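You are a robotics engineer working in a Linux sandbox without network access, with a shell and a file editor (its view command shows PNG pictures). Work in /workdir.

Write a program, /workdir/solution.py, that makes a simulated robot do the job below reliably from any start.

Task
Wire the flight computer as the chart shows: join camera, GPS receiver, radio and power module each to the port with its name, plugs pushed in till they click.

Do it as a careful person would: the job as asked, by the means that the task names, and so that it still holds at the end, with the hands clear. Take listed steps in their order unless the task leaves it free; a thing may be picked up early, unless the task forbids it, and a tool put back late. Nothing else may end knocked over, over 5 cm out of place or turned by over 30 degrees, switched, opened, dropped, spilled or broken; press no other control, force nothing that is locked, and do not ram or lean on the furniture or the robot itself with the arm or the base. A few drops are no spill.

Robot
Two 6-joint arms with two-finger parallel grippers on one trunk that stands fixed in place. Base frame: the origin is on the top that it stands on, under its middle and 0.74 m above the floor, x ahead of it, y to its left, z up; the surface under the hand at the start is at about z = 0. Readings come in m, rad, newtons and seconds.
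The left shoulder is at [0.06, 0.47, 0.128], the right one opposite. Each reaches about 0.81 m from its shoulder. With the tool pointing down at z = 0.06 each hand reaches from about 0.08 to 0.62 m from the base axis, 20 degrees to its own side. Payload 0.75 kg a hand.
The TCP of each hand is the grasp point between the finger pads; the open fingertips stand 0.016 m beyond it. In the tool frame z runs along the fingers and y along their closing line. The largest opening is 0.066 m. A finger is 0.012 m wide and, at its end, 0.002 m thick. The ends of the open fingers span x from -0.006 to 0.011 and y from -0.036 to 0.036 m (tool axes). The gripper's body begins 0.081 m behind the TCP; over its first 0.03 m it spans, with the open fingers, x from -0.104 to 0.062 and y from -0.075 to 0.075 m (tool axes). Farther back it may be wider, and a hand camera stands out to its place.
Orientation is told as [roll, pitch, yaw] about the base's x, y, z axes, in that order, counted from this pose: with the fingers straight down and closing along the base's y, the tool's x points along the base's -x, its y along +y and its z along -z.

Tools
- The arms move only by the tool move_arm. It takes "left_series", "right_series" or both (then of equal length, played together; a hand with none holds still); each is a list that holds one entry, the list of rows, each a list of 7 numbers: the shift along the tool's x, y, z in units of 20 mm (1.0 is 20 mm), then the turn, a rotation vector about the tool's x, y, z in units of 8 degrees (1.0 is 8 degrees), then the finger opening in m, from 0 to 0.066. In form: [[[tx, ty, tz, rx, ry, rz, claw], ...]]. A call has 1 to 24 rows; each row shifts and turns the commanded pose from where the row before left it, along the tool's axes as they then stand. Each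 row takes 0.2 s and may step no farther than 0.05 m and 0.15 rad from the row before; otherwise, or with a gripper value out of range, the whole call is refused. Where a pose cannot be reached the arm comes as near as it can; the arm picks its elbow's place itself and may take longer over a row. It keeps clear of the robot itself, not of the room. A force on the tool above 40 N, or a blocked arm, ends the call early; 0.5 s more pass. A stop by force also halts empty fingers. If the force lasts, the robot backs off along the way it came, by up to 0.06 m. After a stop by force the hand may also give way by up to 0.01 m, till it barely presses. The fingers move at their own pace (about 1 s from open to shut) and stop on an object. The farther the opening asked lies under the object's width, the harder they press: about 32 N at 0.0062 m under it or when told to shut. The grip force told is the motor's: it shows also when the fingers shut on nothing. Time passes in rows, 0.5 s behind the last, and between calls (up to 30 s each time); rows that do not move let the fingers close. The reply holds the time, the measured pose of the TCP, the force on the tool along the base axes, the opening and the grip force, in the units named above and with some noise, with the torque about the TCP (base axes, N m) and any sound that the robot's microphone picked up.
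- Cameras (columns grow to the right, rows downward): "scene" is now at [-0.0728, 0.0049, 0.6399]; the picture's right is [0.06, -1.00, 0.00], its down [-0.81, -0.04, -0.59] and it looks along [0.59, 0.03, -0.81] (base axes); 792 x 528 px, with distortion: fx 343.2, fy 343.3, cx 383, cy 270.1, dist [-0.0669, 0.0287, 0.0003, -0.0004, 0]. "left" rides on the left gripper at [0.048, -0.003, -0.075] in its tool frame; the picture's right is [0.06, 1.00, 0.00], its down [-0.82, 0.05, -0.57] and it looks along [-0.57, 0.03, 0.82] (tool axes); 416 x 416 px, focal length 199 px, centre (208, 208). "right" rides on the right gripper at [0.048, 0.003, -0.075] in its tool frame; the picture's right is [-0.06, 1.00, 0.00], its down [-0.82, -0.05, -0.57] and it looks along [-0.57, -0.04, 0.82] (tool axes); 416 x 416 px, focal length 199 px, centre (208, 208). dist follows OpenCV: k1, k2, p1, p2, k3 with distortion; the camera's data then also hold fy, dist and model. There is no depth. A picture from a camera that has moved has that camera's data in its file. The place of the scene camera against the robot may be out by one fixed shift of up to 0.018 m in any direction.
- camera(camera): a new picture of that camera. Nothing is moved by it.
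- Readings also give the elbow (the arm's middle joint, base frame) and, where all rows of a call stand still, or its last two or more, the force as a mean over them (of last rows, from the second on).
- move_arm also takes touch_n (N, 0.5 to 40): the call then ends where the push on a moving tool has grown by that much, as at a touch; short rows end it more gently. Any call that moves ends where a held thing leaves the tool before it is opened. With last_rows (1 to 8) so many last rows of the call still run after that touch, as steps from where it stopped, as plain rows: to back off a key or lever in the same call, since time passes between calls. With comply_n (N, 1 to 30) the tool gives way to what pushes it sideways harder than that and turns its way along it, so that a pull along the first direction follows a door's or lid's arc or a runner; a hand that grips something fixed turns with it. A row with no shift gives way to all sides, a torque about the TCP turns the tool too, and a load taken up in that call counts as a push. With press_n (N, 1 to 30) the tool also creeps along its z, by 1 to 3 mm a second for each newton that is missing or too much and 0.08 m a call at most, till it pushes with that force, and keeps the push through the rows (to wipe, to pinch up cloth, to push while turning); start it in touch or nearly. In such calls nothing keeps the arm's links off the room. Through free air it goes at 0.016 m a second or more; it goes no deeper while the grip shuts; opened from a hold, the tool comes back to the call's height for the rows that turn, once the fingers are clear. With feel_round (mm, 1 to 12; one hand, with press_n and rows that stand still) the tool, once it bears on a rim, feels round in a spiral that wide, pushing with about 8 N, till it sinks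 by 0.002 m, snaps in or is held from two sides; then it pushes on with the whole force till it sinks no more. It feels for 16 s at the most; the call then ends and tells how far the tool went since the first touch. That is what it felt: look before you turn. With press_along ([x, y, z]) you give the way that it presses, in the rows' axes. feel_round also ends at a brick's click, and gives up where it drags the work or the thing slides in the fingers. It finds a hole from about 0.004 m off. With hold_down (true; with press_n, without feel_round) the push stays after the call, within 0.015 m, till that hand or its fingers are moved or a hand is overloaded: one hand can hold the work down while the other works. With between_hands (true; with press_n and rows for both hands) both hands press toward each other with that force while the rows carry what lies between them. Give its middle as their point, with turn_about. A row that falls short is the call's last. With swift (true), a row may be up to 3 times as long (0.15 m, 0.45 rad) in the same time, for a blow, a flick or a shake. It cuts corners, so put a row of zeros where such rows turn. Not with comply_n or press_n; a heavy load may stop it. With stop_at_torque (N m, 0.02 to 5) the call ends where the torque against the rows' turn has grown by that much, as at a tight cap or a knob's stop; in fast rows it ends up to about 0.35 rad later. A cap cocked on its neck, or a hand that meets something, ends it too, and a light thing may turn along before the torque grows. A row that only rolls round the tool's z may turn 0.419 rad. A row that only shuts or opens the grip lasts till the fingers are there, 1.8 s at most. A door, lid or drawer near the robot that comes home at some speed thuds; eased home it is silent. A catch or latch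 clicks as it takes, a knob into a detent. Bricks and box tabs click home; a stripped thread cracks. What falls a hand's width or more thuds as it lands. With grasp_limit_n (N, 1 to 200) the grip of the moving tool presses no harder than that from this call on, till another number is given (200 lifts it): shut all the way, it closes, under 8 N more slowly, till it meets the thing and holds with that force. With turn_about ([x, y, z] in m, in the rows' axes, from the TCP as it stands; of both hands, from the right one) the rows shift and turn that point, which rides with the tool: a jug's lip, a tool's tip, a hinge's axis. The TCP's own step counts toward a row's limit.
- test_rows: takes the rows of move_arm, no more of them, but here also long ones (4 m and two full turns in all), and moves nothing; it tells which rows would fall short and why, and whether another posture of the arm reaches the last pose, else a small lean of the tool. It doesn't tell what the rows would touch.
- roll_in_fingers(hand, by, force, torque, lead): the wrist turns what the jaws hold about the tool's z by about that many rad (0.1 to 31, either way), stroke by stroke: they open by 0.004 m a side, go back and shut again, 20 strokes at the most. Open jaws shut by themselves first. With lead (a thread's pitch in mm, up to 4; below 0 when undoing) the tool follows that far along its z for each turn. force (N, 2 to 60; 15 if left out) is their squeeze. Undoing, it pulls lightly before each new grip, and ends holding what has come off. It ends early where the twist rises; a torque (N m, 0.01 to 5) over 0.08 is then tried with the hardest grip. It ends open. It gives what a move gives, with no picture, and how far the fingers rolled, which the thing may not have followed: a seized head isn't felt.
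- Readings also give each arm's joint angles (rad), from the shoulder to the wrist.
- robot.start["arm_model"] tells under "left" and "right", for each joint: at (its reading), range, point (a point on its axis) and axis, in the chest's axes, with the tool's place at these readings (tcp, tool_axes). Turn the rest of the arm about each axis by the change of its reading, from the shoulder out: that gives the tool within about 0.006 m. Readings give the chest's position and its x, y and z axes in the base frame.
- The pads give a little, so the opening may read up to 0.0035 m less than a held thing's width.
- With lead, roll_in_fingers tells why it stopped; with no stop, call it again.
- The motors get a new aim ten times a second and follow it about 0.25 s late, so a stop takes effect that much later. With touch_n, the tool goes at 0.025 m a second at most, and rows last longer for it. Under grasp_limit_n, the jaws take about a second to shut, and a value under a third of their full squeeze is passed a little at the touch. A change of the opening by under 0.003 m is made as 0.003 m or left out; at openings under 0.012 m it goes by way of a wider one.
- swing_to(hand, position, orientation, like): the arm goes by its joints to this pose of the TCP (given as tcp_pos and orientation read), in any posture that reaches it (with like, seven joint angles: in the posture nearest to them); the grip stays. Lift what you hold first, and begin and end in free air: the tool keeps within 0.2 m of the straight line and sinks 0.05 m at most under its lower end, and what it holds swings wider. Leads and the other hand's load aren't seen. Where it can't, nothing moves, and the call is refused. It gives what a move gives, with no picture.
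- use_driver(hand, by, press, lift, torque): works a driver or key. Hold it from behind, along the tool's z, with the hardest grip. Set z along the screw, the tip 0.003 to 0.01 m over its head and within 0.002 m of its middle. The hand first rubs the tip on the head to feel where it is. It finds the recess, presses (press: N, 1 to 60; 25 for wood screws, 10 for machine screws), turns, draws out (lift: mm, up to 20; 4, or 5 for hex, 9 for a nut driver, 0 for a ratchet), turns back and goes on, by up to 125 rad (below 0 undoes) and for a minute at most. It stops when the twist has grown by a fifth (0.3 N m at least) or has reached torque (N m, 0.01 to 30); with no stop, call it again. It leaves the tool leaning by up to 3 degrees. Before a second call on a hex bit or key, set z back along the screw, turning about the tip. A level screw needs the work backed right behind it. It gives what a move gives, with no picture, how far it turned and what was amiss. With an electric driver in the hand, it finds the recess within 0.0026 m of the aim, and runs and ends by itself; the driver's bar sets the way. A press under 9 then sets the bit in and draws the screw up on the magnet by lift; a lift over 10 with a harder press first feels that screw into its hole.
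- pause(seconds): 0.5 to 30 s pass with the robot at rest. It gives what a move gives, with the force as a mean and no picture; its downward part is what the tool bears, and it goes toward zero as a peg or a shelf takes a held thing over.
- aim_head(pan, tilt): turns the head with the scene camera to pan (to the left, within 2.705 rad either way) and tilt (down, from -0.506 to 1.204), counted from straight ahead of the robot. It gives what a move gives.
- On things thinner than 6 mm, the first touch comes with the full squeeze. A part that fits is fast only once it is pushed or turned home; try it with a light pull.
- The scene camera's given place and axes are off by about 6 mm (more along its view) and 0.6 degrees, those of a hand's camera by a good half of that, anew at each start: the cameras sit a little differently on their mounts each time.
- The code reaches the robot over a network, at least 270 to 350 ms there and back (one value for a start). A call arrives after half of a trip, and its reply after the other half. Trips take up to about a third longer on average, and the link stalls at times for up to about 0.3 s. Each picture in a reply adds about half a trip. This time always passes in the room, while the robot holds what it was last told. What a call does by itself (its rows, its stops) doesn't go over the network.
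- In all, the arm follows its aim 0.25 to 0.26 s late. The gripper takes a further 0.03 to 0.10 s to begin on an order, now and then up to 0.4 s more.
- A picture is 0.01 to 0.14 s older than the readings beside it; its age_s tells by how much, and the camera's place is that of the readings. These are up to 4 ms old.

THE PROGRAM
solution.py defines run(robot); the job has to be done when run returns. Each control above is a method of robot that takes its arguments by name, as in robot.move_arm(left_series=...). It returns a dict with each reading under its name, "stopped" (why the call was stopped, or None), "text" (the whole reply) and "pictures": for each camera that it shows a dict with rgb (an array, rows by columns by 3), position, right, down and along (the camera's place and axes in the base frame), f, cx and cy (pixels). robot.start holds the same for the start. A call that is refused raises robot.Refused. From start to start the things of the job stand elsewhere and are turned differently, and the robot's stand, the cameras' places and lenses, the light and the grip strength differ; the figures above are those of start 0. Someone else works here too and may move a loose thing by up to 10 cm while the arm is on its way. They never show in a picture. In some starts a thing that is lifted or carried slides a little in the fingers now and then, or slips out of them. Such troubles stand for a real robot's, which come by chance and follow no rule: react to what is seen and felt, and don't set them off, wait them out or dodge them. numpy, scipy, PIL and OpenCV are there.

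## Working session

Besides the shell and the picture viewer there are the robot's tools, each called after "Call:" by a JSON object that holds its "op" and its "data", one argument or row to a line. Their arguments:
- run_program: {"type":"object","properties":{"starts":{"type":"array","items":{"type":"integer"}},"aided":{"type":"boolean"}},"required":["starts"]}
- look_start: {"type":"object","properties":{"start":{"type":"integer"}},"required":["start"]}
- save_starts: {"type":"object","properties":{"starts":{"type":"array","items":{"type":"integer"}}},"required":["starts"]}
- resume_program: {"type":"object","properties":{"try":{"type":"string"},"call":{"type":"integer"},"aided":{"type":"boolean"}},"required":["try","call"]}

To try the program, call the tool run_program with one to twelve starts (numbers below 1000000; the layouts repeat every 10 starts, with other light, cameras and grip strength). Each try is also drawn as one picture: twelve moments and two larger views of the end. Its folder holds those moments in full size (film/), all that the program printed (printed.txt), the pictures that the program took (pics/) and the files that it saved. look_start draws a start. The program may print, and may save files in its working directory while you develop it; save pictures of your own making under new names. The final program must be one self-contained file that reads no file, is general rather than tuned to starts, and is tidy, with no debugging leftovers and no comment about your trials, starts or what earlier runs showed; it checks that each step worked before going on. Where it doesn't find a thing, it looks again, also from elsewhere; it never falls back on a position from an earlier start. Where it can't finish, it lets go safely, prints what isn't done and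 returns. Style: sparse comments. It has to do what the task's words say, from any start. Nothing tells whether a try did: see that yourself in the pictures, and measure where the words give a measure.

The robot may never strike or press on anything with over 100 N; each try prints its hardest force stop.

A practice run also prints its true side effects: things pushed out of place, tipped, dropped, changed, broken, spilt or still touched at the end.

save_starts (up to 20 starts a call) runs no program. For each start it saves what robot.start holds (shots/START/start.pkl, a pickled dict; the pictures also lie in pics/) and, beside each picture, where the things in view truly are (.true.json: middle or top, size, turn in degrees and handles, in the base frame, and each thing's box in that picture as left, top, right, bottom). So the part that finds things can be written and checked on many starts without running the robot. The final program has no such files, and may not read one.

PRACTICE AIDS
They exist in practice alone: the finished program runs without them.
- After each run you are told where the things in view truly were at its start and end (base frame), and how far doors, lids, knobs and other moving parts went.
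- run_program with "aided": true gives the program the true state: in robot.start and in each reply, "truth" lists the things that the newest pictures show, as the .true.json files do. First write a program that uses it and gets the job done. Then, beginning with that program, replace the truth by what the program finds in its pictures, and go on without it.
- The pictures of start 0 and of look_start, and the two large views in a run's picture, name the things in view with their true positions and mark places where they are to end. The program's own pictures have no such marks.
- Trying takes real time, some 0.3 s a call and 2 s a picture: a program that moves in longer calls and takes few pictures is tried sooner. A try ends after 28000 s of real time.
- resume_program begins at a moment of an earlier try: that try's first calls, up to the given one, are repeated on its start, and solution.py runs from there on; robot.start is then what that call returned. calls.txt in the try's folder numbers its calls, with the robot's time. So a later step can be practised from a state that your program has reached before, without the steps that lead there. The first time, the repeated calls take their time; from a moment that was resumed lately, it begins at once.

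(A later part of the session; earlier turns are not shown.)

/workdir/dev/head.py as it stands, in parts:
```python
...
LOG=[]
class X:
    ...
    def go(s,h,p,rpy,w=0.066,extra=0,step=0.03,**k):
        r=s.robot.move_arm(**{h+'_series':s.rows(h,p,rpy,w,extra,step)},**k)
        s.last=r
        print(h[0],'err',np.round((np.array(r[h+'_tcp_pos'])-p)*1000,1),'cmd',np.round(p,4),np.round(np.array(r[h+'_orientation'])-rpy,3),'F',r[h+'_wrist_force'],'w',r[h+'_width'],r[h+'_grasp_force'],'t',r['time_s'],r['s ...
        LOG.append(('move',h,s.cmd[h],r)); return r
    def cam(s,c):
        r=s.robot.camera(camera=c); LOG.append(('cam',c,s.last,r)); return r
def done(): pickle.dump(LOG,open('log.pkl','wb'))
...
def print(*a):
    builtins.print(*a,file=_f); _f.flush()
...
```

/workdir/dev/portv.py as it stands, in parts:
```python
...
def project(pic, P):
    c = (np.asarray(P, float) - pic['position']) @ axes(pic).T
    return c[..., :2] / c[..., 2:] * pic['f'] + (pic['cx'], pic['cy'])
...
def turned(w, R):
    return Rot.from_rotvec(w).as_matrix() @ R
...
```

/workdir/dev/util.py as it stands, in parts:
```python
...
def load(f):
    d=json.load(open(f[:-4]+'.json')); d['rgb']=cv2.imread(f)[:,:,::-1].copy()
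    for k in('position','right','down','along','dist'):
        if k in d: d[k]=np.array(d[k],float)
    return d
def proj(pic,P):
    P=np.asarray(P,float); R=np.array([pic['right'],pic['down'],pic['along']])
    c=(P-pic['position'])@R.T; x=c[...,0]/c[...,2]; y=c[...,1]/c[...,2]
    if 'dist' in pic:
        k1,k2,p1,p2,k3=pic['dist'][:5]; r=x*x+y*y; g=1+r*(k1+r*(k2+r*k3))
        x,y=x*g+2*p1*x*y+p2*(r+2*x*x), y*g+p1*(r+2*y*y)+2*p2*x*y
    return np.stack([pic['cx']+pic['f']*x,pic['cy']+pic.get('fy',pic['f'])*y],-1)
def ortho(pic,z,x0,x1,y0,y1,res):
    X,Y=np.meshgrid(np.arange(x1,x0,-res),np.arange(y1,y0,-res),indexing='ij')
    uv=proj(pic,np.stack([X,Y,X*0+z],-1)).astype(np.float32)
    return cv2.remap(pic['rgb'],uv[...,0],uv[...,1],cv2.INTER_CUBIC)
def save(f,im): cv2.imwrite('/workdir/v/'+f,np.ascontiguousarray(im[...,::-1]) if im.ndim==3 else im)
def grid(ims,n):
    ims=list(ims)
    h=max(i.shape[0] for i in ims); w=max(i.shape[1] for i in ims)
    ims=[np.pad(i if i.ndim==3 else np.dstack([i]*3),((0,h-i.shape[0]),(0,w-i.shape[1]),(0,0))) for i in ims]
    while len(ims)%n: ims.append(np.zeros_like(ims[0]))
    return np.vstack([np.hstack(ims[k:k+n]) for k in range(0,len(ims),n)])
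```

View /workdir/v/a.png

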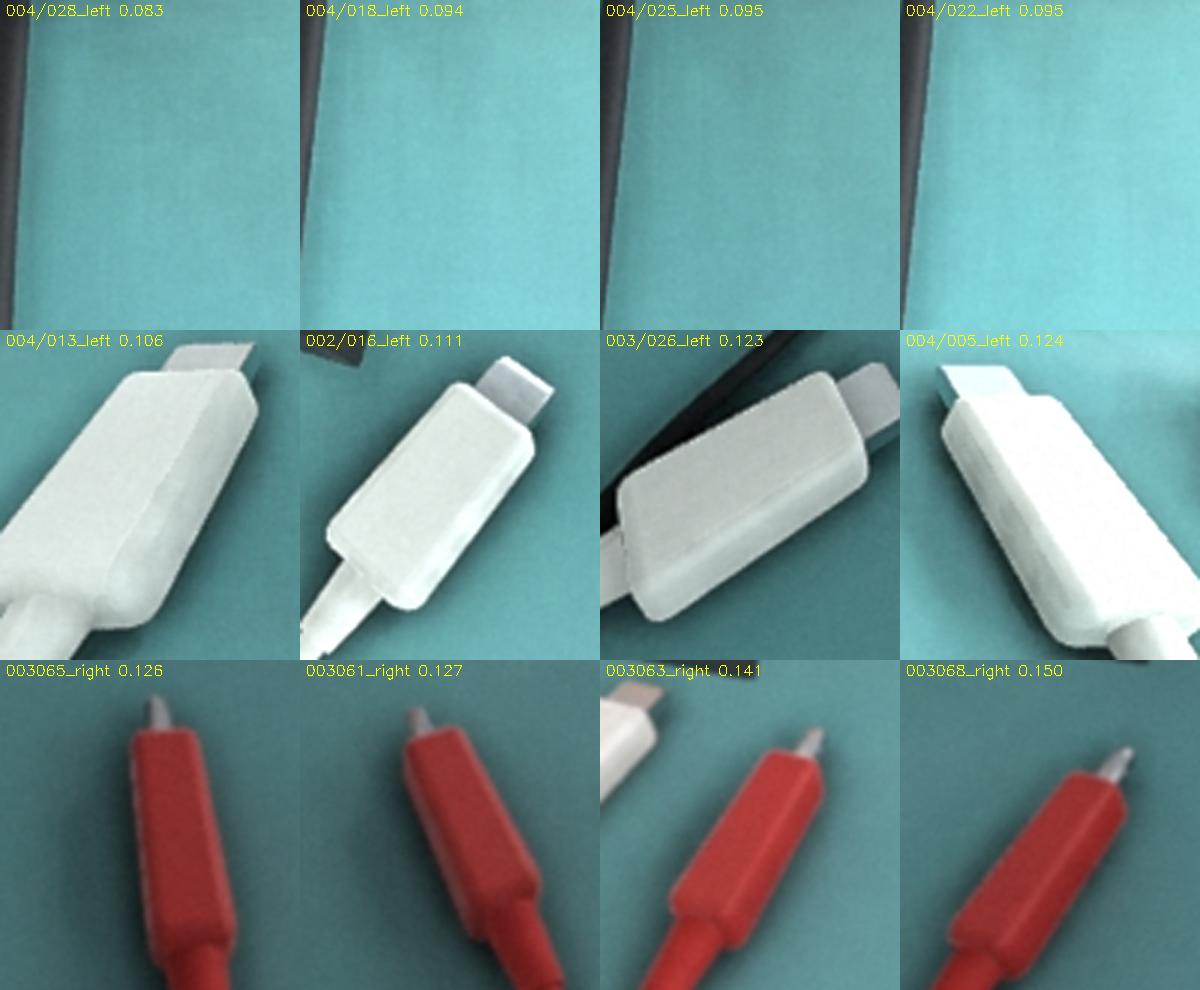

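```bash
cd /workdir; cat > dev/plugv.py <<'E'
from portv import *
# half width, half height, rear, corner radius, nose half width, nose half height, nose length, relief radii, relief length
SHAPE = {'black': [.0105, .006, .032, .002, .007, .0023, .009, .0042, .003, .010],
         'white': [.009, .0055, .032, .002, .006, .0023, .009, .0042, .003, .010],
         'red': [.006, .006, .032, .002, .00275, .00275, .010, .0042, .003, .010]}
_i = np.arange(400) + .5
BALL = np.c_[np.sqrt(1 - (1 - _i / 200) ** 2)[:, None] * np.c_[np.cos(2.399963 * _i), np.sin(2.399963 * _i)], 1 - _i / 200]
RING = np.c_[np.zeros(24), np.cos(np.arange(24) * np.pi / 12), np.sin(np.arange(24) * np.pi / 12)]
CUBE = np.array([[x, y, z] for x in (-1, 1) for y in (-1, 1) for z in (-1, 1)])
def plug_parts(colour, shape=None):
    w, h, l, r, nw, nh, nl, r0, r1, rl = SHAPE[colour] if shape is None else shape
    x = np.array([1., 0, 0])
    body = np.sign(BALL) * (l / 2 - r, w - r, h - r) + r * BALL - x * l / 2
    nose = np.r_[RING * nw, RING * nw + x * nl] if colour == 'red' else CUBE * (nl / 2, nw, nh) + x * nl / 2
    return body, np.r_[RING * r0 - x * l, RING * r1 - x * (l + rl)], nose, np.r_[RING * .0023 - x * (l + rl), RING * .0035 - x * (l + rl + .008)]
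def tone(pic, colour):
    im = np.float32(pic['rgb'])
    return {'black': -im @ np.float32([.3, .5, .2]), 'white': im @ np.float32([.7, .2, .1]), 'red': im @ np.float32([.6, -.45, -.15])}[colour]
def outline(pic, colour, P, R, shape=None):
    parts = plug_parts(colour, shape)
    px = [np.float32(project(pic, P + p @ R.T)) for p in parts]
    hulls = [cv2.convexHull(p, returnPoints=False)[:, 0] for p in px]
    behind = (pic['position'] - P) @ R[:, 0] < 0
    out = []
    for k, others in ((0, [1, 3] + [2] * (colour == 'white' or not behind)), (1, [0, 3])):
        a = hulls[k]; b = np.roll(a, -1); d = px[k][b] - px[k][a]
        run = np.r_[0, np.cumsum(np.linalg.norm(d, axis=1))]
        s = np.arange(0, run[-1], 1.5); i = np.searchsorted(run, s, 'right') - 1
        t = ((s - run[i]) / np.diff(run)[i])[:, None]
        q = px[k][a[i]] + t * d[i]
        n = d[i, ::-1] * (1, -1) / np.diff(run)[i, None]
        keep = np.array([all(cv2.pointPolygonTest(px[o][hulls[o]], (float(x), float(y)), True) < -1.5 for o in others) for x, y in q])
        out.append((a[i][keep] + k * len(parts[0]), b[i][keep] + k * len(parts[0]), t[keep], n[keep]))
    a, b, t, n = [np.concatenate(c) for c in zip(*out)]
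    pts = np.r_[parts[0], parts[1]]
    return pts[a] * (1 - t) + pts[b] * t, n, (a, b, t)
def look_up(im, px):
    return ndimage.map_coordinates(im, [px[..., 1], px[..., 0]], order=1, mode='nearest')
def fit_plug(pic, colour, P, R, prior, use=None, reaches=(6, 4, 3, 2, 2, 1.5), shape=None, calib=False):
    P0, R0, sp, sr = prior
    g = cv2.GaussianBlur(tone(pic, colour), (0, 0), .7)
    for reach in reaches:
        X, n, ix = outline(pic, colour, P, R, shape)
        q = project(pic, P + X @ R.T)
        s = np.arange(-reach - 1, reach + 1.01, .25)
        prof = look_up(g, q[:, None] + s[:, None] * n[:, None])
        drop = prof[:, :-4] - prof[:, 4:]
        j = np.clip((drop * (1 - .3 * (s[2:-2] / reach) ** 2))[:, 2:-2].argmax(1) + 2, 2, len(s) - 7); i = np.arange(len(j))
        a, b, c = drop[i, j - 2], drop[i, j], drop[i, j + 2]
        r = s[j + 2] + .25 * np.clip((a - c) / np.minimum(a - 2 * b + c, -1e-3), -2, 2)
        w0 = np.clip(b / 15, 0, 1) ** 2 * (b > 3)
        if use is not None: w0 = w0 * use(X)
        J = np.array([((project(pic, P + e[:3] + X @ turned(e[3:], R).T) - q) * n).sum(1) / 1e-5 for e in np.eye(6) * 1e-5]).T
        K = np.zeros((6, 6)); K[:3, :3] = R0 @ np.diag(1 / np.square(sp)) @ R0.T; K[3:, 3:] = R0 @ np.diag(1 / np.square(sr)) @ R0.T
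        back = np.r_[P0 - P, Rot.from_matrix(R0 @ R.T).as_rotvec()]; d = np.zeros(6)
        for _ in range(5):
            w = w0 / (1 + ((r - J @ d) / (reach / 4)) ** 2)
            C = np.linalg.inv((J.T * w) @ J + K); d = C @ ((J.T * w) @ r + K @ back)
        if calib and reach == reaches[-1]: return X, n, ix, r, w, J, q
        P, R = P + d[:3], turned(d[3:], R)
    r = r - J @ d
    return dict(P=P, R=R, fit=(w0 * (abs(r) < .8)).sum() / (len(r) if use is None else use(X).sum()), sd=np.sqrt(np.diag(C)), q=q + n * (J @ d)[:, None], n=n, r=r, w=w)
def draw(pic, r, k=5, half=(50, 55)):
    c = r['q'].mean(0).astype(int); lo = c - half
    im = cv2.warpAffine(pic['rgb'], np.float32([[k, 0, -k * lo[0]], [0, k, -k * lo[1]]]), (2 * half[0] * k, 2 * half[1] * k), flags=cv2.INTER_CUBIC)
    for q, n, e, w in zip(r['q'], r['n'], r['r'], r['w']):
        cv2.circle(im, tuple(np.round((q - lo) * k).astype(int)), 1, (255, 255, 0) if w > .3 else (0, 0, 255), -1)
    return np.ascontiguousarray(im[::-1, ::-1])
E
cat > /tmp/a.py <<'E'
import sys; sys.path.insert(0,'dev')
from util import *
from plugv import *
np.set_printoptions(precision=2,suppress=True,linewidth=200)
T=json.load(open('shots/0/pics/000_scene.true.json'));T=T if isinstance(T,list) else T['things']
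c=[]
for f in sorted(glob.glob('runs/00[23]_start0/pics/*t.png')):
    pic=load(f)
    for t in T:
        if 'plug' in t['name']:
            P=np.array(t['centre']);d=np.linalg.norm(P-pic['position']);px=proj(pic,P)
            if (P-pic['position'])@pic['along']>0.03 and 40<px.min() and px.max()<376 and d<.19: c.append((t,d,f,px))
obs=[];ims=[]
for col in('black','white','red'):
  k=0
  for t,d,f,px in sorted([a for a in c if a[0]['name'].startswith(col)],key=lambda a:a[1]):
    pic=load(f);R=Rot.from_euler('z',t['yaw']+90,degrees=True).as_matrix();P=np.array(t['centre'])+R[:,0]*.0165
    best=None
    for dx in(-.005,0,.005):
      for dy in(-.004,0,.004):
        r=fit_plug(pic,col,P+[dx,dy,0],R,(P,R,[.01,.01,.006],[.03,.03,.05]),reaches=(8,6,4,3,2,2,1.5))
        if best is None or r['fit']>best['fit']:best=r
    r=best
    print(col,f[5:8],f[-13:],'%.3f %.2f'%(d,r['fit']),(r['P']-P)*1000,np.degrees(Rot.from_matrix(R.T@r['R']).as_rotvec()))
    if r['fit']>.5:
        obs.append((col,f,r['P'],r['R'],P,R))
        if k<4: ims.append(draw(pic,r,3));k+=1
save('a.png',grid(ims,4));pickle.dump(obs,open('/tmp/obs.pkl','wb'))
E
time python3 /tmp/a.py | awk '$5>0.45'
```

```text
black 003 /019_left.png 0.097 0.49 [ 2.99 -0.62 -6.77] [ 0.88 -0.41 -1.03]
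black 002 /013_left.png 0.099 0.59 [ 3.59 -1.03 -6.48] [ 0.56 -0.62 -0.73]
black 003 /012_left.png 0.115 0.47 [  6.61  -6.07 -10.69] [ 0.33 -0.55 -1.59]
black 002 /010_left.png 0.122 0.51 [-1.02  1.61 -0.38] [ 0.61 -0.1   1.25]
black 003 /017_left.png 0.127 0.64 [0.98 2.02 0.39] [-0.62 -0.18 -0.92]
black 002 020_right.png 0.129 0.46 [-6.05 -1.32  6.05] [-0.8   0.36  2.29]
black 002 /010_left.png 0.144 0.67 [ 2.    3.22 -0.61] [-0.25  0.05 -0.45]
black 003 /024_left.png 0.145 0.70 [ 2.55 -0.58 -0.14] [ 0.18 -1.08 -0.78]
black 003 /028_left.png 0.170 0.70 [ 2.91 -1.64 -2.17] [ 0.24 -0.8  -0.56]
black 003 /026_left.png 0.175 0.76 [ 3.7  -0.7   0.02] [ 0.   -0.03 -0.76]
white 003 /009_left.png 0.095 0.54 [-1.8   0.89  0.31] [ 0.39  0.91 -1.66]
white 002 020_right.png 0.111 0.60 [-5.37 -3.97 12.46] [-0.29 -0.26  1.79]
white 002 /016_left.png 0.111 0.99 [-0.82  1.43  1.47] [ 0.08  0.54 -1.67]
white 002 /010_left.png 0.113 0.75 [-0.54  0.97  1.08] [-1.09 -0.22 -0.69]
white 003 /026_left.png 0.123 0.99 [ 0.26 -0.05  1.42] [ 0.03  1.57 -1.3 ]
white 003 061_right.png 0.127 0.98 [-7.06 -0.3   7.07] [-1.01  0.83  1.72]
white 003 /026_left.png 0.131 0.98 [-2.01 -1.9   2.28] [ 0.02  0.71 -1.02]
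white 003 /024_left.png 0.133 0.99 [-2.55 -0.45  1.82] [-0.11 -0.08 -1.51]
white 003 058_right.png 0.139 0.97 [-4.79 -2.43  8.61] [-0.52  0.78  0.58]
white 003 /024_left.png 0.149 1.00 [ 0.26 -0.43  2.17] [-0.42 -0.23 -0.62]
white 003 058_right.png 0.149 0.95 [-7.67 -2.71  6.72] [-0.02  0.08  1.89]
white 003 /031_left.png 0.151 1.00 [-0.26 -0.59  0.93] [ 0.01  0.47 -1.51]
white 003 /028_left.png 0.164 0.88 [1.63 1.24 1.08] [-0.35  0.22 -1.32]
white 003 /028_left.png 0.165 1.00 [-3.55 -0.19  0.01] [ 0.02 -0.07 -1.61]
white 002 /006_left.png 0.165 0.98 [-1.81  1.36  0.83] [ 0.03  0.07 -1.15]
white 003 /033_left.png 0.166 0.89 [-3.15  0.82  0.29] [ 0.32  0.29 -1.72]
white 003 063_right.png 0.170 1.00 [-7.07 -4.73  2.74] [-0.21 -0.3   1.59]
white 002 /006_left.png 0.190 0.99 [2.33 1.97 1.49] [-0.02  0.38 -1.04]
red 003 065_right.png 0.126 0.74 [-5.84 -3.67  5.04] [-0.07  0.64  1.31]
red 003 061_right.png 0.127 0.67 [-5.94  0.01  7.61] [0.44 0.88 1.35]
red 003 063_right.png 0.141 0.99 [-5.76 -5.33  3.99] [0.09 0.42 1.75]
red 003 068_right.png 0.150 0.97 [-8.27 -6.15  1.1 ] [0.41 0.26 1.68]
real	0m8.038s
user	0m7.694s
sys	0m0.479s
```

View /workdir/v/a.png

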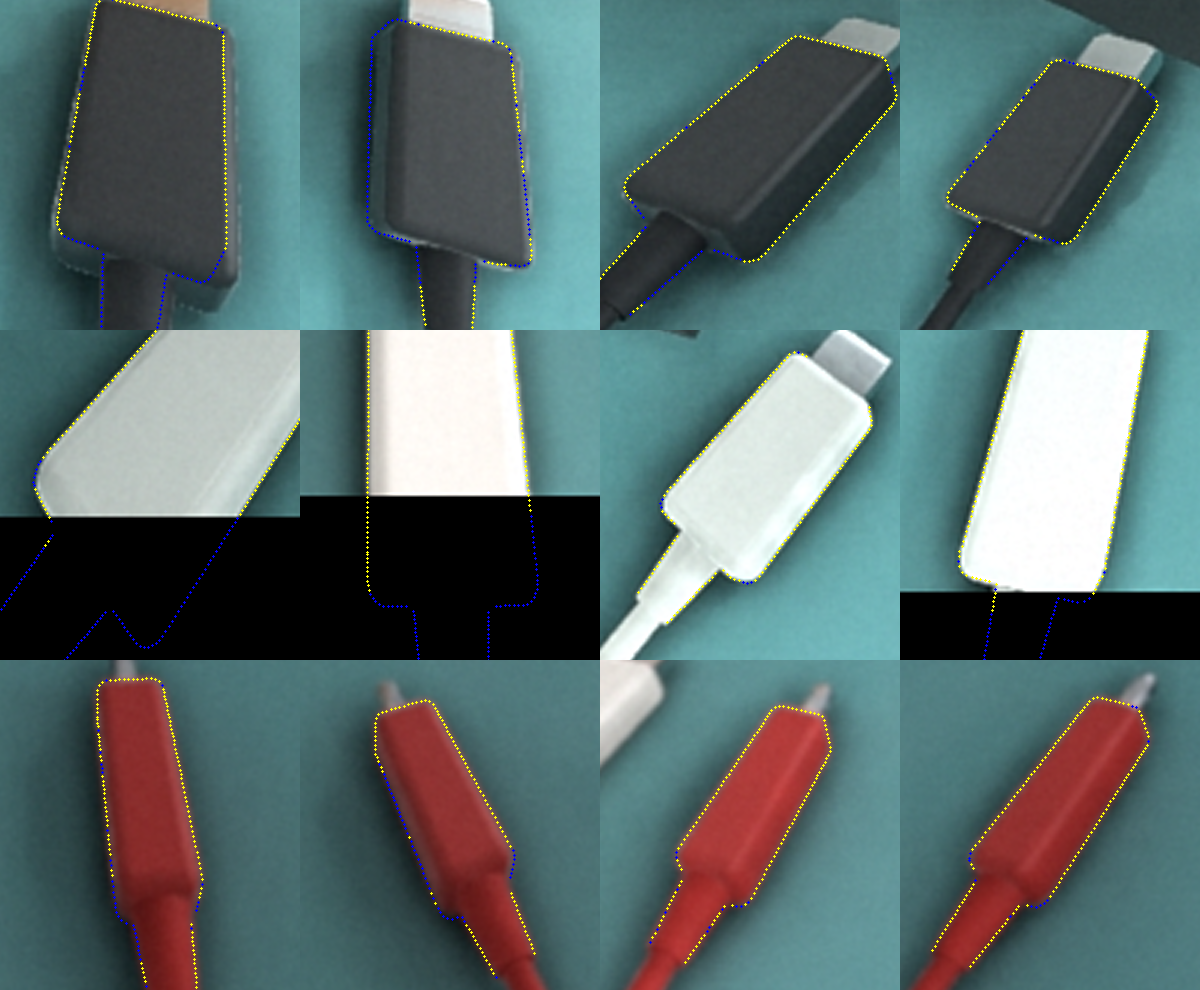

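```bash
cd /workdir; cat dev/head.py > solution.py; cat >> solution.py <<'E'
def run(robot):
    x=X(robot); LOG.append(('start',None,None,{k:v for k,v in robot.start.items() if k!='pictures'}))
    x.go('right',[0.22,-0.42,0.2],[0,0,0]);x.go('left',[0.22,0.42,0.2],[0,0,0])
    robot.aim_head(pan=0,tilt=1.05);x.cam('scene')
    for h,s in(('left',1),('right',-1)):
        x.go(h,[0.24,s*0.30,0.10],[0,0.3,0])
        for w in(0.066,0.04,0.018):
            x.go(h,[0.24,s*0.30,0.10],[0,0.3,0],w,extra=3);x.cam(h)
        x.go(h,[0.22,s*0.42,0.2],[0,0,0])
    done()
E
```

```text
(no output)
```

Call:
{"op": "run_program", "data": {
  "starts": [0,1,2,3,4,5,6,7,8,9],
  "aided": true
}}

```text
start 0: the program ran to its end; ended at 32 s after 20 calls; force stops 0; side effects: none; picture: runs/013_start0/film.png
truly, at the start (base frame, m): black lead middle [0.191, 0.035, 0.003]; black plug middle [0.315, 0.079, 0.006], turned -101.0 degrees; black plug middle [0.291, -0.049, 0.006], turned -101.0 degrees; white lead middle [0.156, 0.192, 0.003]; white plug middle [0.286, 0.189, 0.006], turned -121.0 degrees; white plug middle [0.218, 0.078, 0.006], turned -121.0 degrees; white lead middle [0.148, -0.039, 0.004]; white plug middle [0.267, 0.017, 0.006], turned -95.0 degrees; white plug middle [0.255, -0.113, 0.006], turned -95.0 degrees; red lead middle [0.132, -0.22, 0.003]; red plug middle [0.249, -0.161, 0.006], turned -93.0 degrees; red plug middle [0.243, -0.291, 0.006], turned -93.0 degrees; wiring chart middle [0.587, -0.077, 0.133], turned -88.0 degrees; parts bin middle [0.47, 0.36, 0.03], turned -90.0 degrees; parts bin middle [0.47, -0.46, 0.03], turned -90.0 degrees
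truly, at the end (base frame, m): black lead middle [0.191, 0.035, 0.003]; black plug middle [0.315, 0.079, 0.006], turned -101.0 degrees; black plug middle [0.291, -0.049, 0.006], turned -101.0 degrees; white lead middle [0.156, 0.192, 0.003]; white plug middle [0.286, 0.189, 0.006], turned -121.0 degrees; white plug middle [0.218, 0.078, 0.006], turned -121.0 degrees; white lead middle [0.148, -0.039, 0.004]; white plug middle [0.267, 0.017, 0.006], turned -95.0 degrees; white plug middle [0.255, -0.113, 0.006], turned -95.0 degrees; red lead middle [0.132, -0.22, 0.003]; red plug middle [0.249, -0.161, 0.006], turned -93.0 degrees; red plug middle [0.243, -0.291, 0.006], turned -93.0 degrees; parts bin middle [0.47, -0.46, 0.03], turned -90.0 degrees; parts bin middle [0.47, 0.36, 0.03], turned -90.0 degrees; parts bin middle [0.47, 0.51, 0.03], turned -90.0 degrees; parts bin middle [0.47, -0.61, 0.03], turned -90.0 degrees

start 1: the program ran to its end; ended at 31 s after 20 calls; force stops 0; side effects: none; picture: runs/013_start1/film.png
truly, at the start (base frame, m): black lead middle [0.127, 0.145, 0.003]; black plug middle [0.234, 0.22, 0.006], turned -85.0 degrees; black plug middle [0.245, 0.09, 0.006], turned -82.0 degrees; white lead middle [0.041, 0.134, 0.004]; white plug middle [0.097, 0.251, 0.006], turned -53.0 degrees; white plug middle [0.168, 0.15, 0.006], turned -55.0 degrees; white lead middle [0.127, -0.032, 0.003]; white plug middle [0.24, 0.034, 0.006], turned -90.0 degrees; white plug middle [0.241, -0.096, 0.006], turned -90.0 degrees; red lead middle [0.05, -0.172, 0.003]; red plug middle [0.129, -0.067, 0.006], turned -67.0 degrees; red plug middle [0.179, -0.187, 0.006], turned -67.0 degrees; wiring chart middle [0.546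, 0.014, 0.133], turned -89.0 degrees; parts bin middle [0.42, 0.46, 0.03], turned -90.0 degrees; parts bin middle [0.42, -0.36, 0.03], turned -90.0 degrees
truly, at the end (base frame, m): black lead middle [0.127, 0.145, 0.003]; black plug middle [0.234, 0.22, 0.006], turned -85.0 degrees; black plug middle [0.245, 0.09, 0.006], turned -82.0 degrees; white lead middle [0.041, 0.134, 0.004]; white plug middle [0.097, 0.251, 0.006], turned -53.0 degrees; white plug middle [0.168, 0.15, 0.006], turned -55.0 degrees; white lead middle [0.127, -0.032, 0.003]; white plug middle [0.24, 0.034, 0.006], turned -90.0 degrees; white plug middle [0.241, -0.096, 0.006], turned -90.0 degrees; red lead middle [0.05, -0.172, 0.003]; red plug middle [0.129, -0.067, 0.006], turned -67.0 degrees; red plug middle [0.179, -0.187, 0.006], turned -67.0 degrees; parts bin middle [0.42, 0.46, 0.03], turned -90.0 degrees; parts bin middle [0.42, -0.36, 0.03], turned -90.0 degrees; parts bin middle [0.42, -0.51, 0.03], turned -90.0 degrees; parts bin middle [0.42, 0.61, 0.03], turned -90.0 degrees

start 2: the program ran to its end; ended at 31 s after 20 calls; force stops 0; side effects: none; picture: runs/013_start2/film.png
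truly, at the start (base frame, m): black lead middle [0.177, 0.145, 0.003]; black plug middle [0.303, 0.181, 0.006], turned -104.0 degrees; black plug middle [0.271, 0.055, 0.006], turned -104.0 degrees; white lead middle [0.149, 0.281, 0.003]; white plug middle [0.237, 0.378, 0.006], turned -72.0 degrees; white plug middle [0.277, 0.254, 0.006], turned -72.0 degrees; white lead middle [0.176, -0.146, 0.003]; white plug middle [0.233, -0.028, 0.006], turned -57.0 degrees; white plug middle [0.306, -0.136, 0.006], turned -56.0 degrees; red lead middle [0.116, -0.148, 0.005]; red plug middle [0.222, -0.074, 0.006], turned -84.0 degrees; red plug middle [0.236, -0.201, 0.006], turned -86.0 degrees; wiring chart middle [0.594, -0.054, 0.133], turned -94.0 degrees; parts bin middle [0.47, 0.46, 0.03], turned -90.0 degrees; parts bin middle [0.47, -0.36, 0.03], turned -90.0 degrees
truly, at the end (base frame, m): black lead middle [0.177, 0.145, 0.003]; black plug middle [0.303, 0.181, 0.006], turned -104.0 degrees; black plug middle [0.271, 0.055, 0.006], turned -104.0 degrees; white lead middle [0.149, 0.281, 0.003]; white plug middle [0.237, 0.378, 0.006], turned -72.0 degrees; white plug middle [0.277, 0.254, 0.006], turned -72.0 degrees; white lead middle [0.176, -0.146, 0.003]; white plug middle [0.233, -0.028, 0.006], turned -57.0 degrees; white plug middle [0.306, -0.136, 0.006], turned -56.0 degrees; red lead middle [0.116, -0.148, 0.005]; red plug middle [0.222, -0.074, 0.006], turned -84.0 degrees; red plug middle [0.236, -0.201, 0.006], turned -86.0 degrees; parts bin middle [0.47, 0.46, 0.03], turned -90.0 degrees; parts bin middle [0.47, -0.36, 0.03], turned -90.0 degrees; parts bin middle [0.47, -0.51, 0.03], turned -90.0 degrees; parts bin middle [0.47, 0.61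, 0.03], turned -90.0 degrees

start 3: the program ran to its end; ended at 31 s after 20 calls; force stops 0; side effects: none; picture: runs/013_start3/film.png
truly, at the start (base frame, m): black lead middle [0.171, 0.188, 0.003]; black plug middle [0.286, 0.252, 0.006], turned -90.0 degrees; black plug middle [0.283, 0.123, 0.006], turned -91.0 degrees; white lead middle [0.137, 0.222, 0.004]; white plug middle [0.214, 0.327, 0.006], turned -65.0 degrees; white plug middle [0.267, 0.209, 0.006], turned -68.0 degrees; white lead middle [0.207, 0.032, 0.003]; white plug middle [0.336, 0.052, 0.006], turned -111.0 degrees; white plug middle [0.29, -0.069, 0.006], turned -111.0 degrees; red lead middle [0.19, -0.205, 0.003]; red plug middle [0.293, -0.123, 0.006], turned -81.0 degrees; red plug middle [0.312, -0.252, 0.006], turned -81.0 degrees; parts bin middle [0.52, 0.51, 0.03], turned -90.0 degrees; parts bin middle [0.52, 0.66, 0.03], turned -90.0 degrees; wiring chart middle [0.652, 0.121, 0.133], turned -93.0 degrees; parts bin middle [0.52, -0.31, 0.03], turned -90.0 degrees
truly, at the end (base frame, m): black lead middle [0.171, 0.188, 0.003]; black plug middle [0.286, 0.252, 0.006], turned -90.0 degrees; black plug middle [0.283, 0.123, 0.006], turned -91.0 degrees; white lead middle [0.137, 0.222, 0.004]; white plug middle [0.214, 0.327, 0.006], turned -65.0 degrees; white plug middle [0.267, 0.209, 0.006], turned -68.0 degrees; white lead middle [0.207, 0.032, 0.003]; white plug middle [0.336, 0.052, 0.006], turned -111.0 degrees; white plug middle [0.29, -0.069, 0.006], turned -111.0 degrees; red lead middle [0.19, -0.205, 0.003]; red plug middle [0.293, -0.123, 0.006], turned -81.0 degrees; red plug middle [0.312, -0.252, 0.006], turned -81.0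 degrees; parts bin middle [0.52, -0.46, 0.03], turned -90.0 degrees; parts bin middle [0.52, 0.51, 0.03], turned -90.0 degrees; parts bin middle [0.52, -0.31, 0.03], turned -90.0 degrees; parts bin middle [0.52, 0.66, 0.03], turned -90.0 degrees

start 4: the program ran to its end; ended at 30 s after 20 calls; force stops 0; side effects: none; picture: runs/013_start4/film.png
truly, at the start (base frame, m): black lead middle [0.131, 0.017, 0.004]; black plug middle [0.203, 0.127, 0.006], turned -65.0 degrees; black plug middle [0.263, 0.006, 0.006], turned -63.0 degrees; white lead middle [0.084, 0.128, 0.003]; white plug middle [0.203, 0.18, 0.006], turned -95.0 degrees; white plug middle [0.192, 0.05, 0.006], turned -95.0 degrees; white lead middle [0.072, -0.151, 0.004]; white plug middle [0.188, -0.112, 0.006], turned -102.0 degrees; white plug middle [0.181, -0.218, 0.006], turned -97.0 degrees; red lead middle [0.136, -0.225, 0.003]; red plug middle [0.253, -0.166, 0.006], turned -93.0 degrees; red plug middle [0.246, -0.296, 0.006], turned -93.0 degrees; wiring chart middle [0.538, -0.115, 0.133], turned -91.0 degrees; parts bin middle [0.42, -0.46, 0.03], turned -90.0 degrees; parts bin middle [0.42, -0.61, 0.03], turned -90.0 degrees; parts bin middle [0.42, 0.36, 0.03], turned -90.0 degrees
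truly, at the end (base frame, m): black lead middle [0.131, 0.017, 0.004]; black plug middle [0.203, 0.127, 0.006], turned -65.0 degrees; black plug middle [0.263, 0.006, 0.006], turned -63.0 degrees; white lead middle [0.084, 0.128, 0.003]; white plug middle [0.203, 0.18, 0.006], turned -95.0 degrees; white plug middle [0.192, 0.05, 0.006], turned -95.0 degrees; white lead middle [0.072, -0.151, 0.004]; white plug middle [0.188, -0.112, 0.006], turned -102.0 degrees; white plug middle [0.181, -0.218, 0.006], turned -97.0 degrees; red lead middle [0.136, -0.225, 0.003]; red plug middle [0.253, -0.166, 0.006], turned -93.0 degrees; red plug middle [0.246, -0.296, 0.006], turned -93.0 degrees; parts bin middle [0.42, -0.46, 0.03], turned -90.0 degrees; parts bin middle [0.42, 0.36, 0.03], turned -90.0 degrees; parts bin middle [0.42, 0.51, 0.03], turned -90.0 degrees; parts bin middle [0.42, -0.61, 0.03], turned -90.0 degrees

start 5: the program ran to its end; ended at 32 s after 20 calls; force stops 0; side effects: none; picture: runs/013_start5/film.png
truly, at the start (base frame, m): black lead middle [0.238, 0.011, 0.003]; black plug middle [0.356, 0.066, 0.006], turned -95.0 degrees; black plug middle [0.345, -0.064, 0.006], turned -95.0 degrees; white lead middle [0.113, 0.088, 0.003]; white plug middle [0.22, 0.162, 0.006], turned -85.0 degrees; white plug middle [0.231, 0.033, 0.006], turned -86.0 degrees; white lead middle [0.194, -0.171, 0.003]; white plug middle [0.309, -0.11, 0.006], turned -92.0 degrees; white plug middle [0.305, -0.241, 0.006], turned -92.0 degrees; red lead middle [0.231, -0.305, 0.004]; red plug middle [0.304, -0.193, 0.006], turned -63.0 degrees; red plug middle [0.364, -0.326, 0.006], turned -70.0 degrees; wiring chart middle [0.64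, -0.075, 0.133], turned -90.0 degrees; parts bin middle [0.52, -0.51, 0.03], turned -90.0 degrees; parts bin middle [0.52, 0.31, 0.03], turned -90.0 degrees
truly, at the end (base frame, m): black lead middle [0.238, 0.011, 0.003]; black plug middle [0.356, 0.066, 0.006], turned -95.0 degrees; black plug middle [0.345, -0.064, 0.006], turned -95.0 degrees; white lead middle [0.113, 0.088, 0.003]; white plug middle [0.22, 0.162, 0.006], turned -85.0 degrees; white plug middle [0.231, 0.033, 0.006], turned -86.0 degrees; white lead middle [0.194, -0.171, 0.003]; white plug middle [0.309, -0.11, 0.006], turned -92.0 degrees; white plug middle [0.305, -0.241, 0.006], turned -92.0 degrees; red lead middle [0.231, -0.305, 0.004]; red plug middle [0.304, -0.193, 0.006], turned -63.0 degrees; red plug middle [0.364, -0.326, 0.006], turned -70.0 degrees; parts bin middle [0.52, 0.46, 0.03], turned -90.0 degrees; parts bin middle [0.52, -0.51, 0.03], turned -90.0 degrees; parts bin middle [0.52, 0.31, 0.03], turned -90.0 degrees; parts bin middle [0.52, -0.66, 0.03], turned -90.0 degrees

start 6: the program ran to its end; ended at 32 s after 20 calls; force stops 0; side effects: none; picture: runs/013_start6/film.png
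truly, at the start (base frame, m): black lead middle [0.188, 0.235, 0.003]; black plug middle [0.314, 0.27, 0.006], turned -104.0 degrees; black plug middle [0.282, 0.144, 0.006], turned -104.0 degrees; white lead middle [0.095, 0.246, 0.003]; white plug middle [0.223, 0.272, 0.006], turned -108.0 degrees; white plug middle [0.181, 0.149, 0.006], turned -109.0 degrees; white lead middle [0.141, -0.011, 0.003]; white plug middle [0.27, 0.012, 0.006], turned -110.0 degrees; white plug middle [0.226, -0.11, 0.006], turned -110.0 degrees; red lead middle [0.162, -0.167, 0.003]; red plug middle [0.293, -0.159, 0.006], turned -116.0 degrees; red plug middle [0.235, -0.276, 0.006], turned -117.0 degrees; wiring chart middle [0.609, 0.06, 0.133], turned -88.0 degrees; parts bin middle [0.47, 0.46, 0.03], turned -90.0 degrees; parts bin middle [0.47, -0.36, 0.03], turned -90.0 degrees
truly, at the end (base frame, m): black lead middle [0.188, 0.235, 0.003]; black plug middle [0.314, 0.27, 0.006], turned -104.0 degrees; black plug middle [0.282, 0.144, 0.006], turned -104.0 degrees; white lead middle [0.095, 0.246, 0.003]; white plug middle [0.223, 0.272, 0.006], turned -108.0 degrees; white plug middle [0.181, 0.149, 0.006], turned -109.0 degrees; white lead middle [0.141, -0.011, 0.003]; white plug middle [0.27, 0.012, 0.006], turned -110.0 degrees; white plug middle [0.226, -0.11, 0.006], turned -110.0 degrees; red lead middle [0.162, -0.167, 0.003]; red plug middle [0.293, -0.159, 0.006], turned -116.0 degrees; red plug middle [0.235, -0.276, 0.006], turned -117.0 degrees; parts bin middle [0.47, -0.36, 0.03], turned -90.0 degrees; parts bin middle [0.47, 0.46, 0.03], turned -90.0 degrees; parts bin middle [0.47, -0.51, 0.03], turned -90.0 degrees; parts bin middle [0.47,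 0.61, 0.03], turned -90.0 degrees

start 7: the program ran to its end; ended at 31 s after 20 calls; force stops 0; side effects: none; picture: runs/013_start7/film.png
truly, at the start (base frame, m): black lead middle [0.145, 0.026, 0.004]; black plug middle [0.222, 0.128, 0.006], turned -71.0 degrees; black plug middle [0.282, -0.001, 0.006], turned -76.0 degrees; white lead middle [0.121, 0.154, 0.003]; white plug middle [0.245, 0.193, 0.006], turned -103.0 degrees; white plug middle [0.217, 0.062, 0.006], turned -101.0 degrees; white lead middle [0.191, -0.22, 0.003]; white plug middle [0.295, -0.141, 0.006], turned -83.0 degrees; white plug middle [0.311, -0.27, 0.006], turned -82.0 degrees; red lead middle [0.14, -0.289, 0.004]; red plug middle [0.231, -0.196, 0.006], turned -72.0 degrees; red plug middle [0.266, -0.313, 0.006], turned -73.0 degrees; wiring chart middle [0.596, 0.02, 0.133], turned -87.0 degrees; parts bin middle [0.47, 0.36, 0.03], turned -90.0 degrees; parts bin middle [0.47, -0.46, 0.03], turned -90.0 degrees
truly, at the end (base frame, m): black lead middle [0.145, 0.026, 0.004]; black plug middle [0.222, 0.128, 0.006], turned -71.0 degrees; black plug middle [0.282, -0.001, 0.006], turned -76.0 degrees; white lead middle [0.121, 0.154, 0.003]; white plug middle [0.245, 0.193, 0.006], turned -103.0 degrees; white plug middle [0.217, 0.062, 0.006], turned -101.0 degrees; white lead middle [0.191, -0.22, 0.003]; white plug middle [0.295, -0.141, 0.006], turned -83.0 degrees; white plug middle [0.311, -0.27, 0.006], turned -82.0 degrees; red lead middle [0.14, -0.289, 0.004]; red plug middle [0.231, -0.196, 0.006], turned -72.0 degrees; red plug middle [0.266, -0.313, 0.006], turned -73.0 degrees; parts bin middle [0.47, -0.46, 0.03], turned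 -90.0 degrees; parts bin middle [0.47, 0.36, 0.03], turned -90.0 degrees; parts bin middle [0.47, 0.51, 0.03], turned -90.0 degrees; parts bin middle [0.47, -0.61, 0.03], turned -90.0 degrees

start 8: the program ran to its end; ended at 31 s after 20 calls; force stops 0; side effects: none; picture: runs/013_start8/film.png
truly, at the start (base frame, m): black lead middle [0.224, 0.124, 0.003]; black plug middle [0.342, 0.179, 0.006], turned -95.0 degrees; black plug middle [0.331, 0.05, 0.006], turned -95.0 degrees; white lead middle [0.217, 0.176, 0.003]; white plug middle [0.338, 0.225, 0.006], turned -98.0 degrees; white plug middle [0.321, 0.096, 0.006], turned -98.0 degrees; white lead middle [0.225, -0.067, 0.003]; white plug middle [0.355, -0.062, 0.006], turned -118.0 degrees; white plug middle [0.294, -0.177, 0.006], turned -118.0 degrees; red lead middle [0.224, -0.249, 0.003]; red plug middle [0.354, -0.263, 0.006], turned -126.0 degrees; red plug middle [0.279, -0.368, 0.006], turned -126.0 degrees; wiring chart middle [0.639, -0.002, 0.133], turned -86.0 degrees; parts bin middle [0.52, -0.41, 0.03], turned -90.0 degrees; parts bin middle [0.52, 0.41, 0.03], turned -90.0 degrees
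truly, at the end (base frame, m): black lead middle [0.224, 0.124, 0.003]; black plug middle [0.342, 0.179, 0.006], turned -95.0 degrees; black plug middle [0.331, 0.05, 0.006], turned -95.0 degrees; white lead middle [0.217, 0.176, 0.003]; white plug middle [0.338, 0.225, 0.006], turned -98.0 degrees; white plug middle [0.321, 0.096, 0.006], turned -98.0 degrees; white lead middle [0.225, -0.067, 0.003]; white plug middle [0.355, -0.062, 0.006], turned -118.0 degrees; white plug middle [0.294, -0.177, 0.006], turned -118.0 degrees; red lead middle [0.224, -0.249, 0.003]; red plug middle [0.354, -0.263, 0.006], turned -126.0 degrees; red plug middle [0.279, -0.368, 0.006], turned -126.0 degrees; parts bin middle [0.52, 0.41, 0.03], turned -90.0 degrees; parts bin middle [0.52, -0.41, 0.03], turned -90.0 degrees; parts bin middle [0.52, 0.56, 0.03], turned -90.0 degrees; parts bin middle [0.52, -0.56, 0.03], turned -90.0 degrees

start 9: the program ran to its end; ended at 31 s after 20 calls; force stops 0; side effects: none; picture: runs/013_start9/film.png
truly, at the start (base frame, m): black lead middle [0.183, 0.161, 0.003]; black plug middle [0.295, 0.228, 0.006], turned -89.0 degrees; black plug middle [0.297, 0.098, 0.006], turned -89.0 degrees; white lead middle [0.088, 0.245, 0.003]; white plug middle [0.215, 0.276, 0.006], turned -106.0 degrees; white plug middle [0.178, 0.151, 0.006], turned -105.0 degrees; white lead middle [0.169, -0.08, 0.003]; white plug middle [0.281, -0.012, 0.006], turned -89.0 degrees; white plug middle [0.284, -0.142, 0.006], turned -89.0 degrees; red lead middle [0.139, -0.256, 0.003]; red plug middle [0.247, -0.181, 0.006], turned -85.0 degrees; red plug middle [0.258, -0.311, 0.006], turned -85.0 degrees; wiring chart middle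 [0.587, 0.048, 0.133], turned -94.0 degrees; parts bin middle [0.47, 0.46, 0.03], turned -90.0 degrees; parts bin middle [0.47, -0.36, 0.03], turned -90.0 degrees
truly, at the end (base frame, m): black lead middle [0.183, 0.161, 0.003]; black plug middle [0.295, 0.228, 0.006], turned -89.0 degrees; black plug middle [0.297, 0.098, 0.006], turned -89.0 degrees; white lead middle [0.088, 0.245, 0.003]; white plug middle [0.215, 0.276, 0.006], turned -106.0 degrees; white plug middle [0.178, 0.151, 0.006], turned -105.0 degrees; white lead middle [0.169, -0.08, 0.003]; white plug middle [0.281, -0.012, 0.006], turned -89.0 degrees; white plug middle [0.284, -0.142, 0.006], turned -89.0 degrees; red lead middle [0.139, -0.256, 0.003]; red plug middle [0.247, -0.181, 0.006], turned -85.0 degrees; red plug middle [0.258, -0.311, 0.006], turned -85.0 degrees; parts bin middle [0.47, 0.46, 0.03], turned -90.0 degrees; parts bin middle [0.47, -0.36, 0.03], turned -90.0 degrees; parts bin middle [0.47, -0.51, 0.03], turned -90.0 degrees; parts bin middle [0.47, 0.61, 0.03], turned -90.0 degrees
```

```bash
cd /workdir; ls runs/013_start1/pics | tr '\n' ' '; cat > /tmp/a.py <<'E'
import sys; sys.path.insert(0,'dev')
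from util import *
ims=[]
for s in (1,2,3,5,7,8):
    pic=load(sorted(glob.glob(f'runs/013_start{s}/pics/*scene.png'))[-1])
    ims.append(ortho(pic,0.006,-0.1,0.55,-0.5,0.5,0.0016))
save('a.png',grid(ims,2))
E
python3 /tmp/a.py
```

```text
000_left.json 000_left.png 000_right.json 000_right.png 000_scene.json 000_scene.png 005_scene.json 005_scene.png 008_left.json 008_left.png 011_left.json 011_left.png 013_left.json 013_left.png 018_right.json 018_right.png 020_right.json 020_right.png 023_right.json 023_right.png 
```

View /workdir/v/a.png

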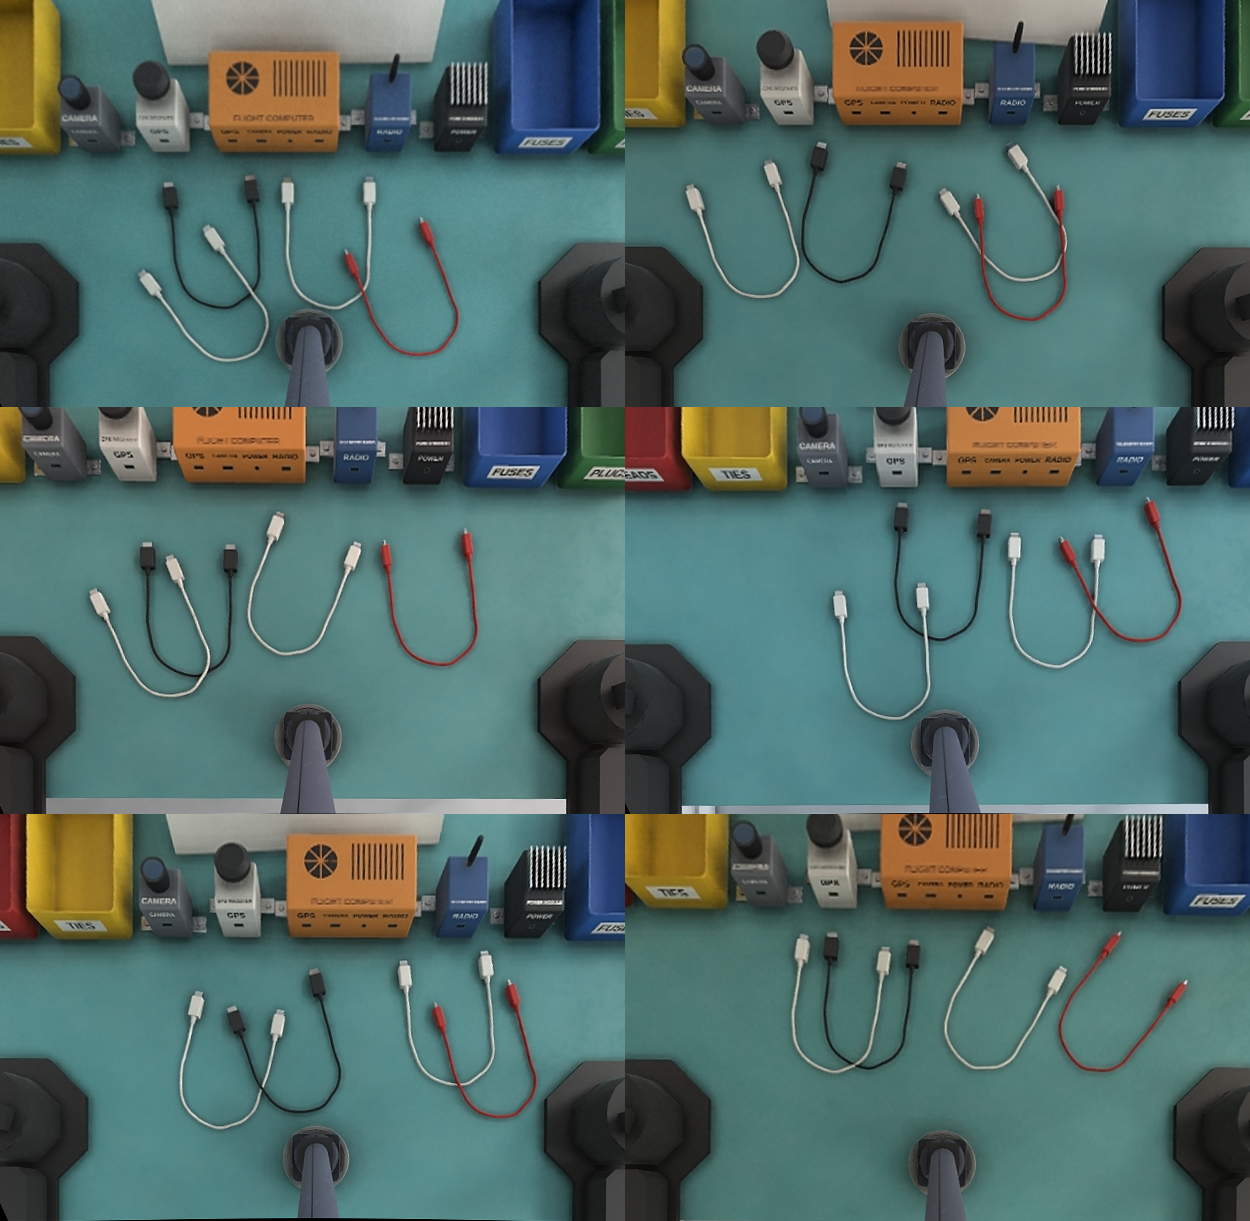

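```bash
cd /workdir; cat > /tmp/a.py <<'E'
import sys; sys.path.insert(0,'dev')
from util import *
fs=sorted(glob.glob('runs/013_start5/pics/*left.png'))[1:]
ims=[]
for f in (fs[0],fs[2]):
    im=load(f)['rgb'][::-1,::-1][:330]
    im=(255*(im/255.)**.6).astype(np.uint8)
    im=cv2.resize(im,None,fx=2,fy=2,interpolation=cv2.INTER_CUBIC);ims.append(im)
save('a.png',grid(ims,1))
E
python3 /tmp/a.py
```

```text
(no output)
```

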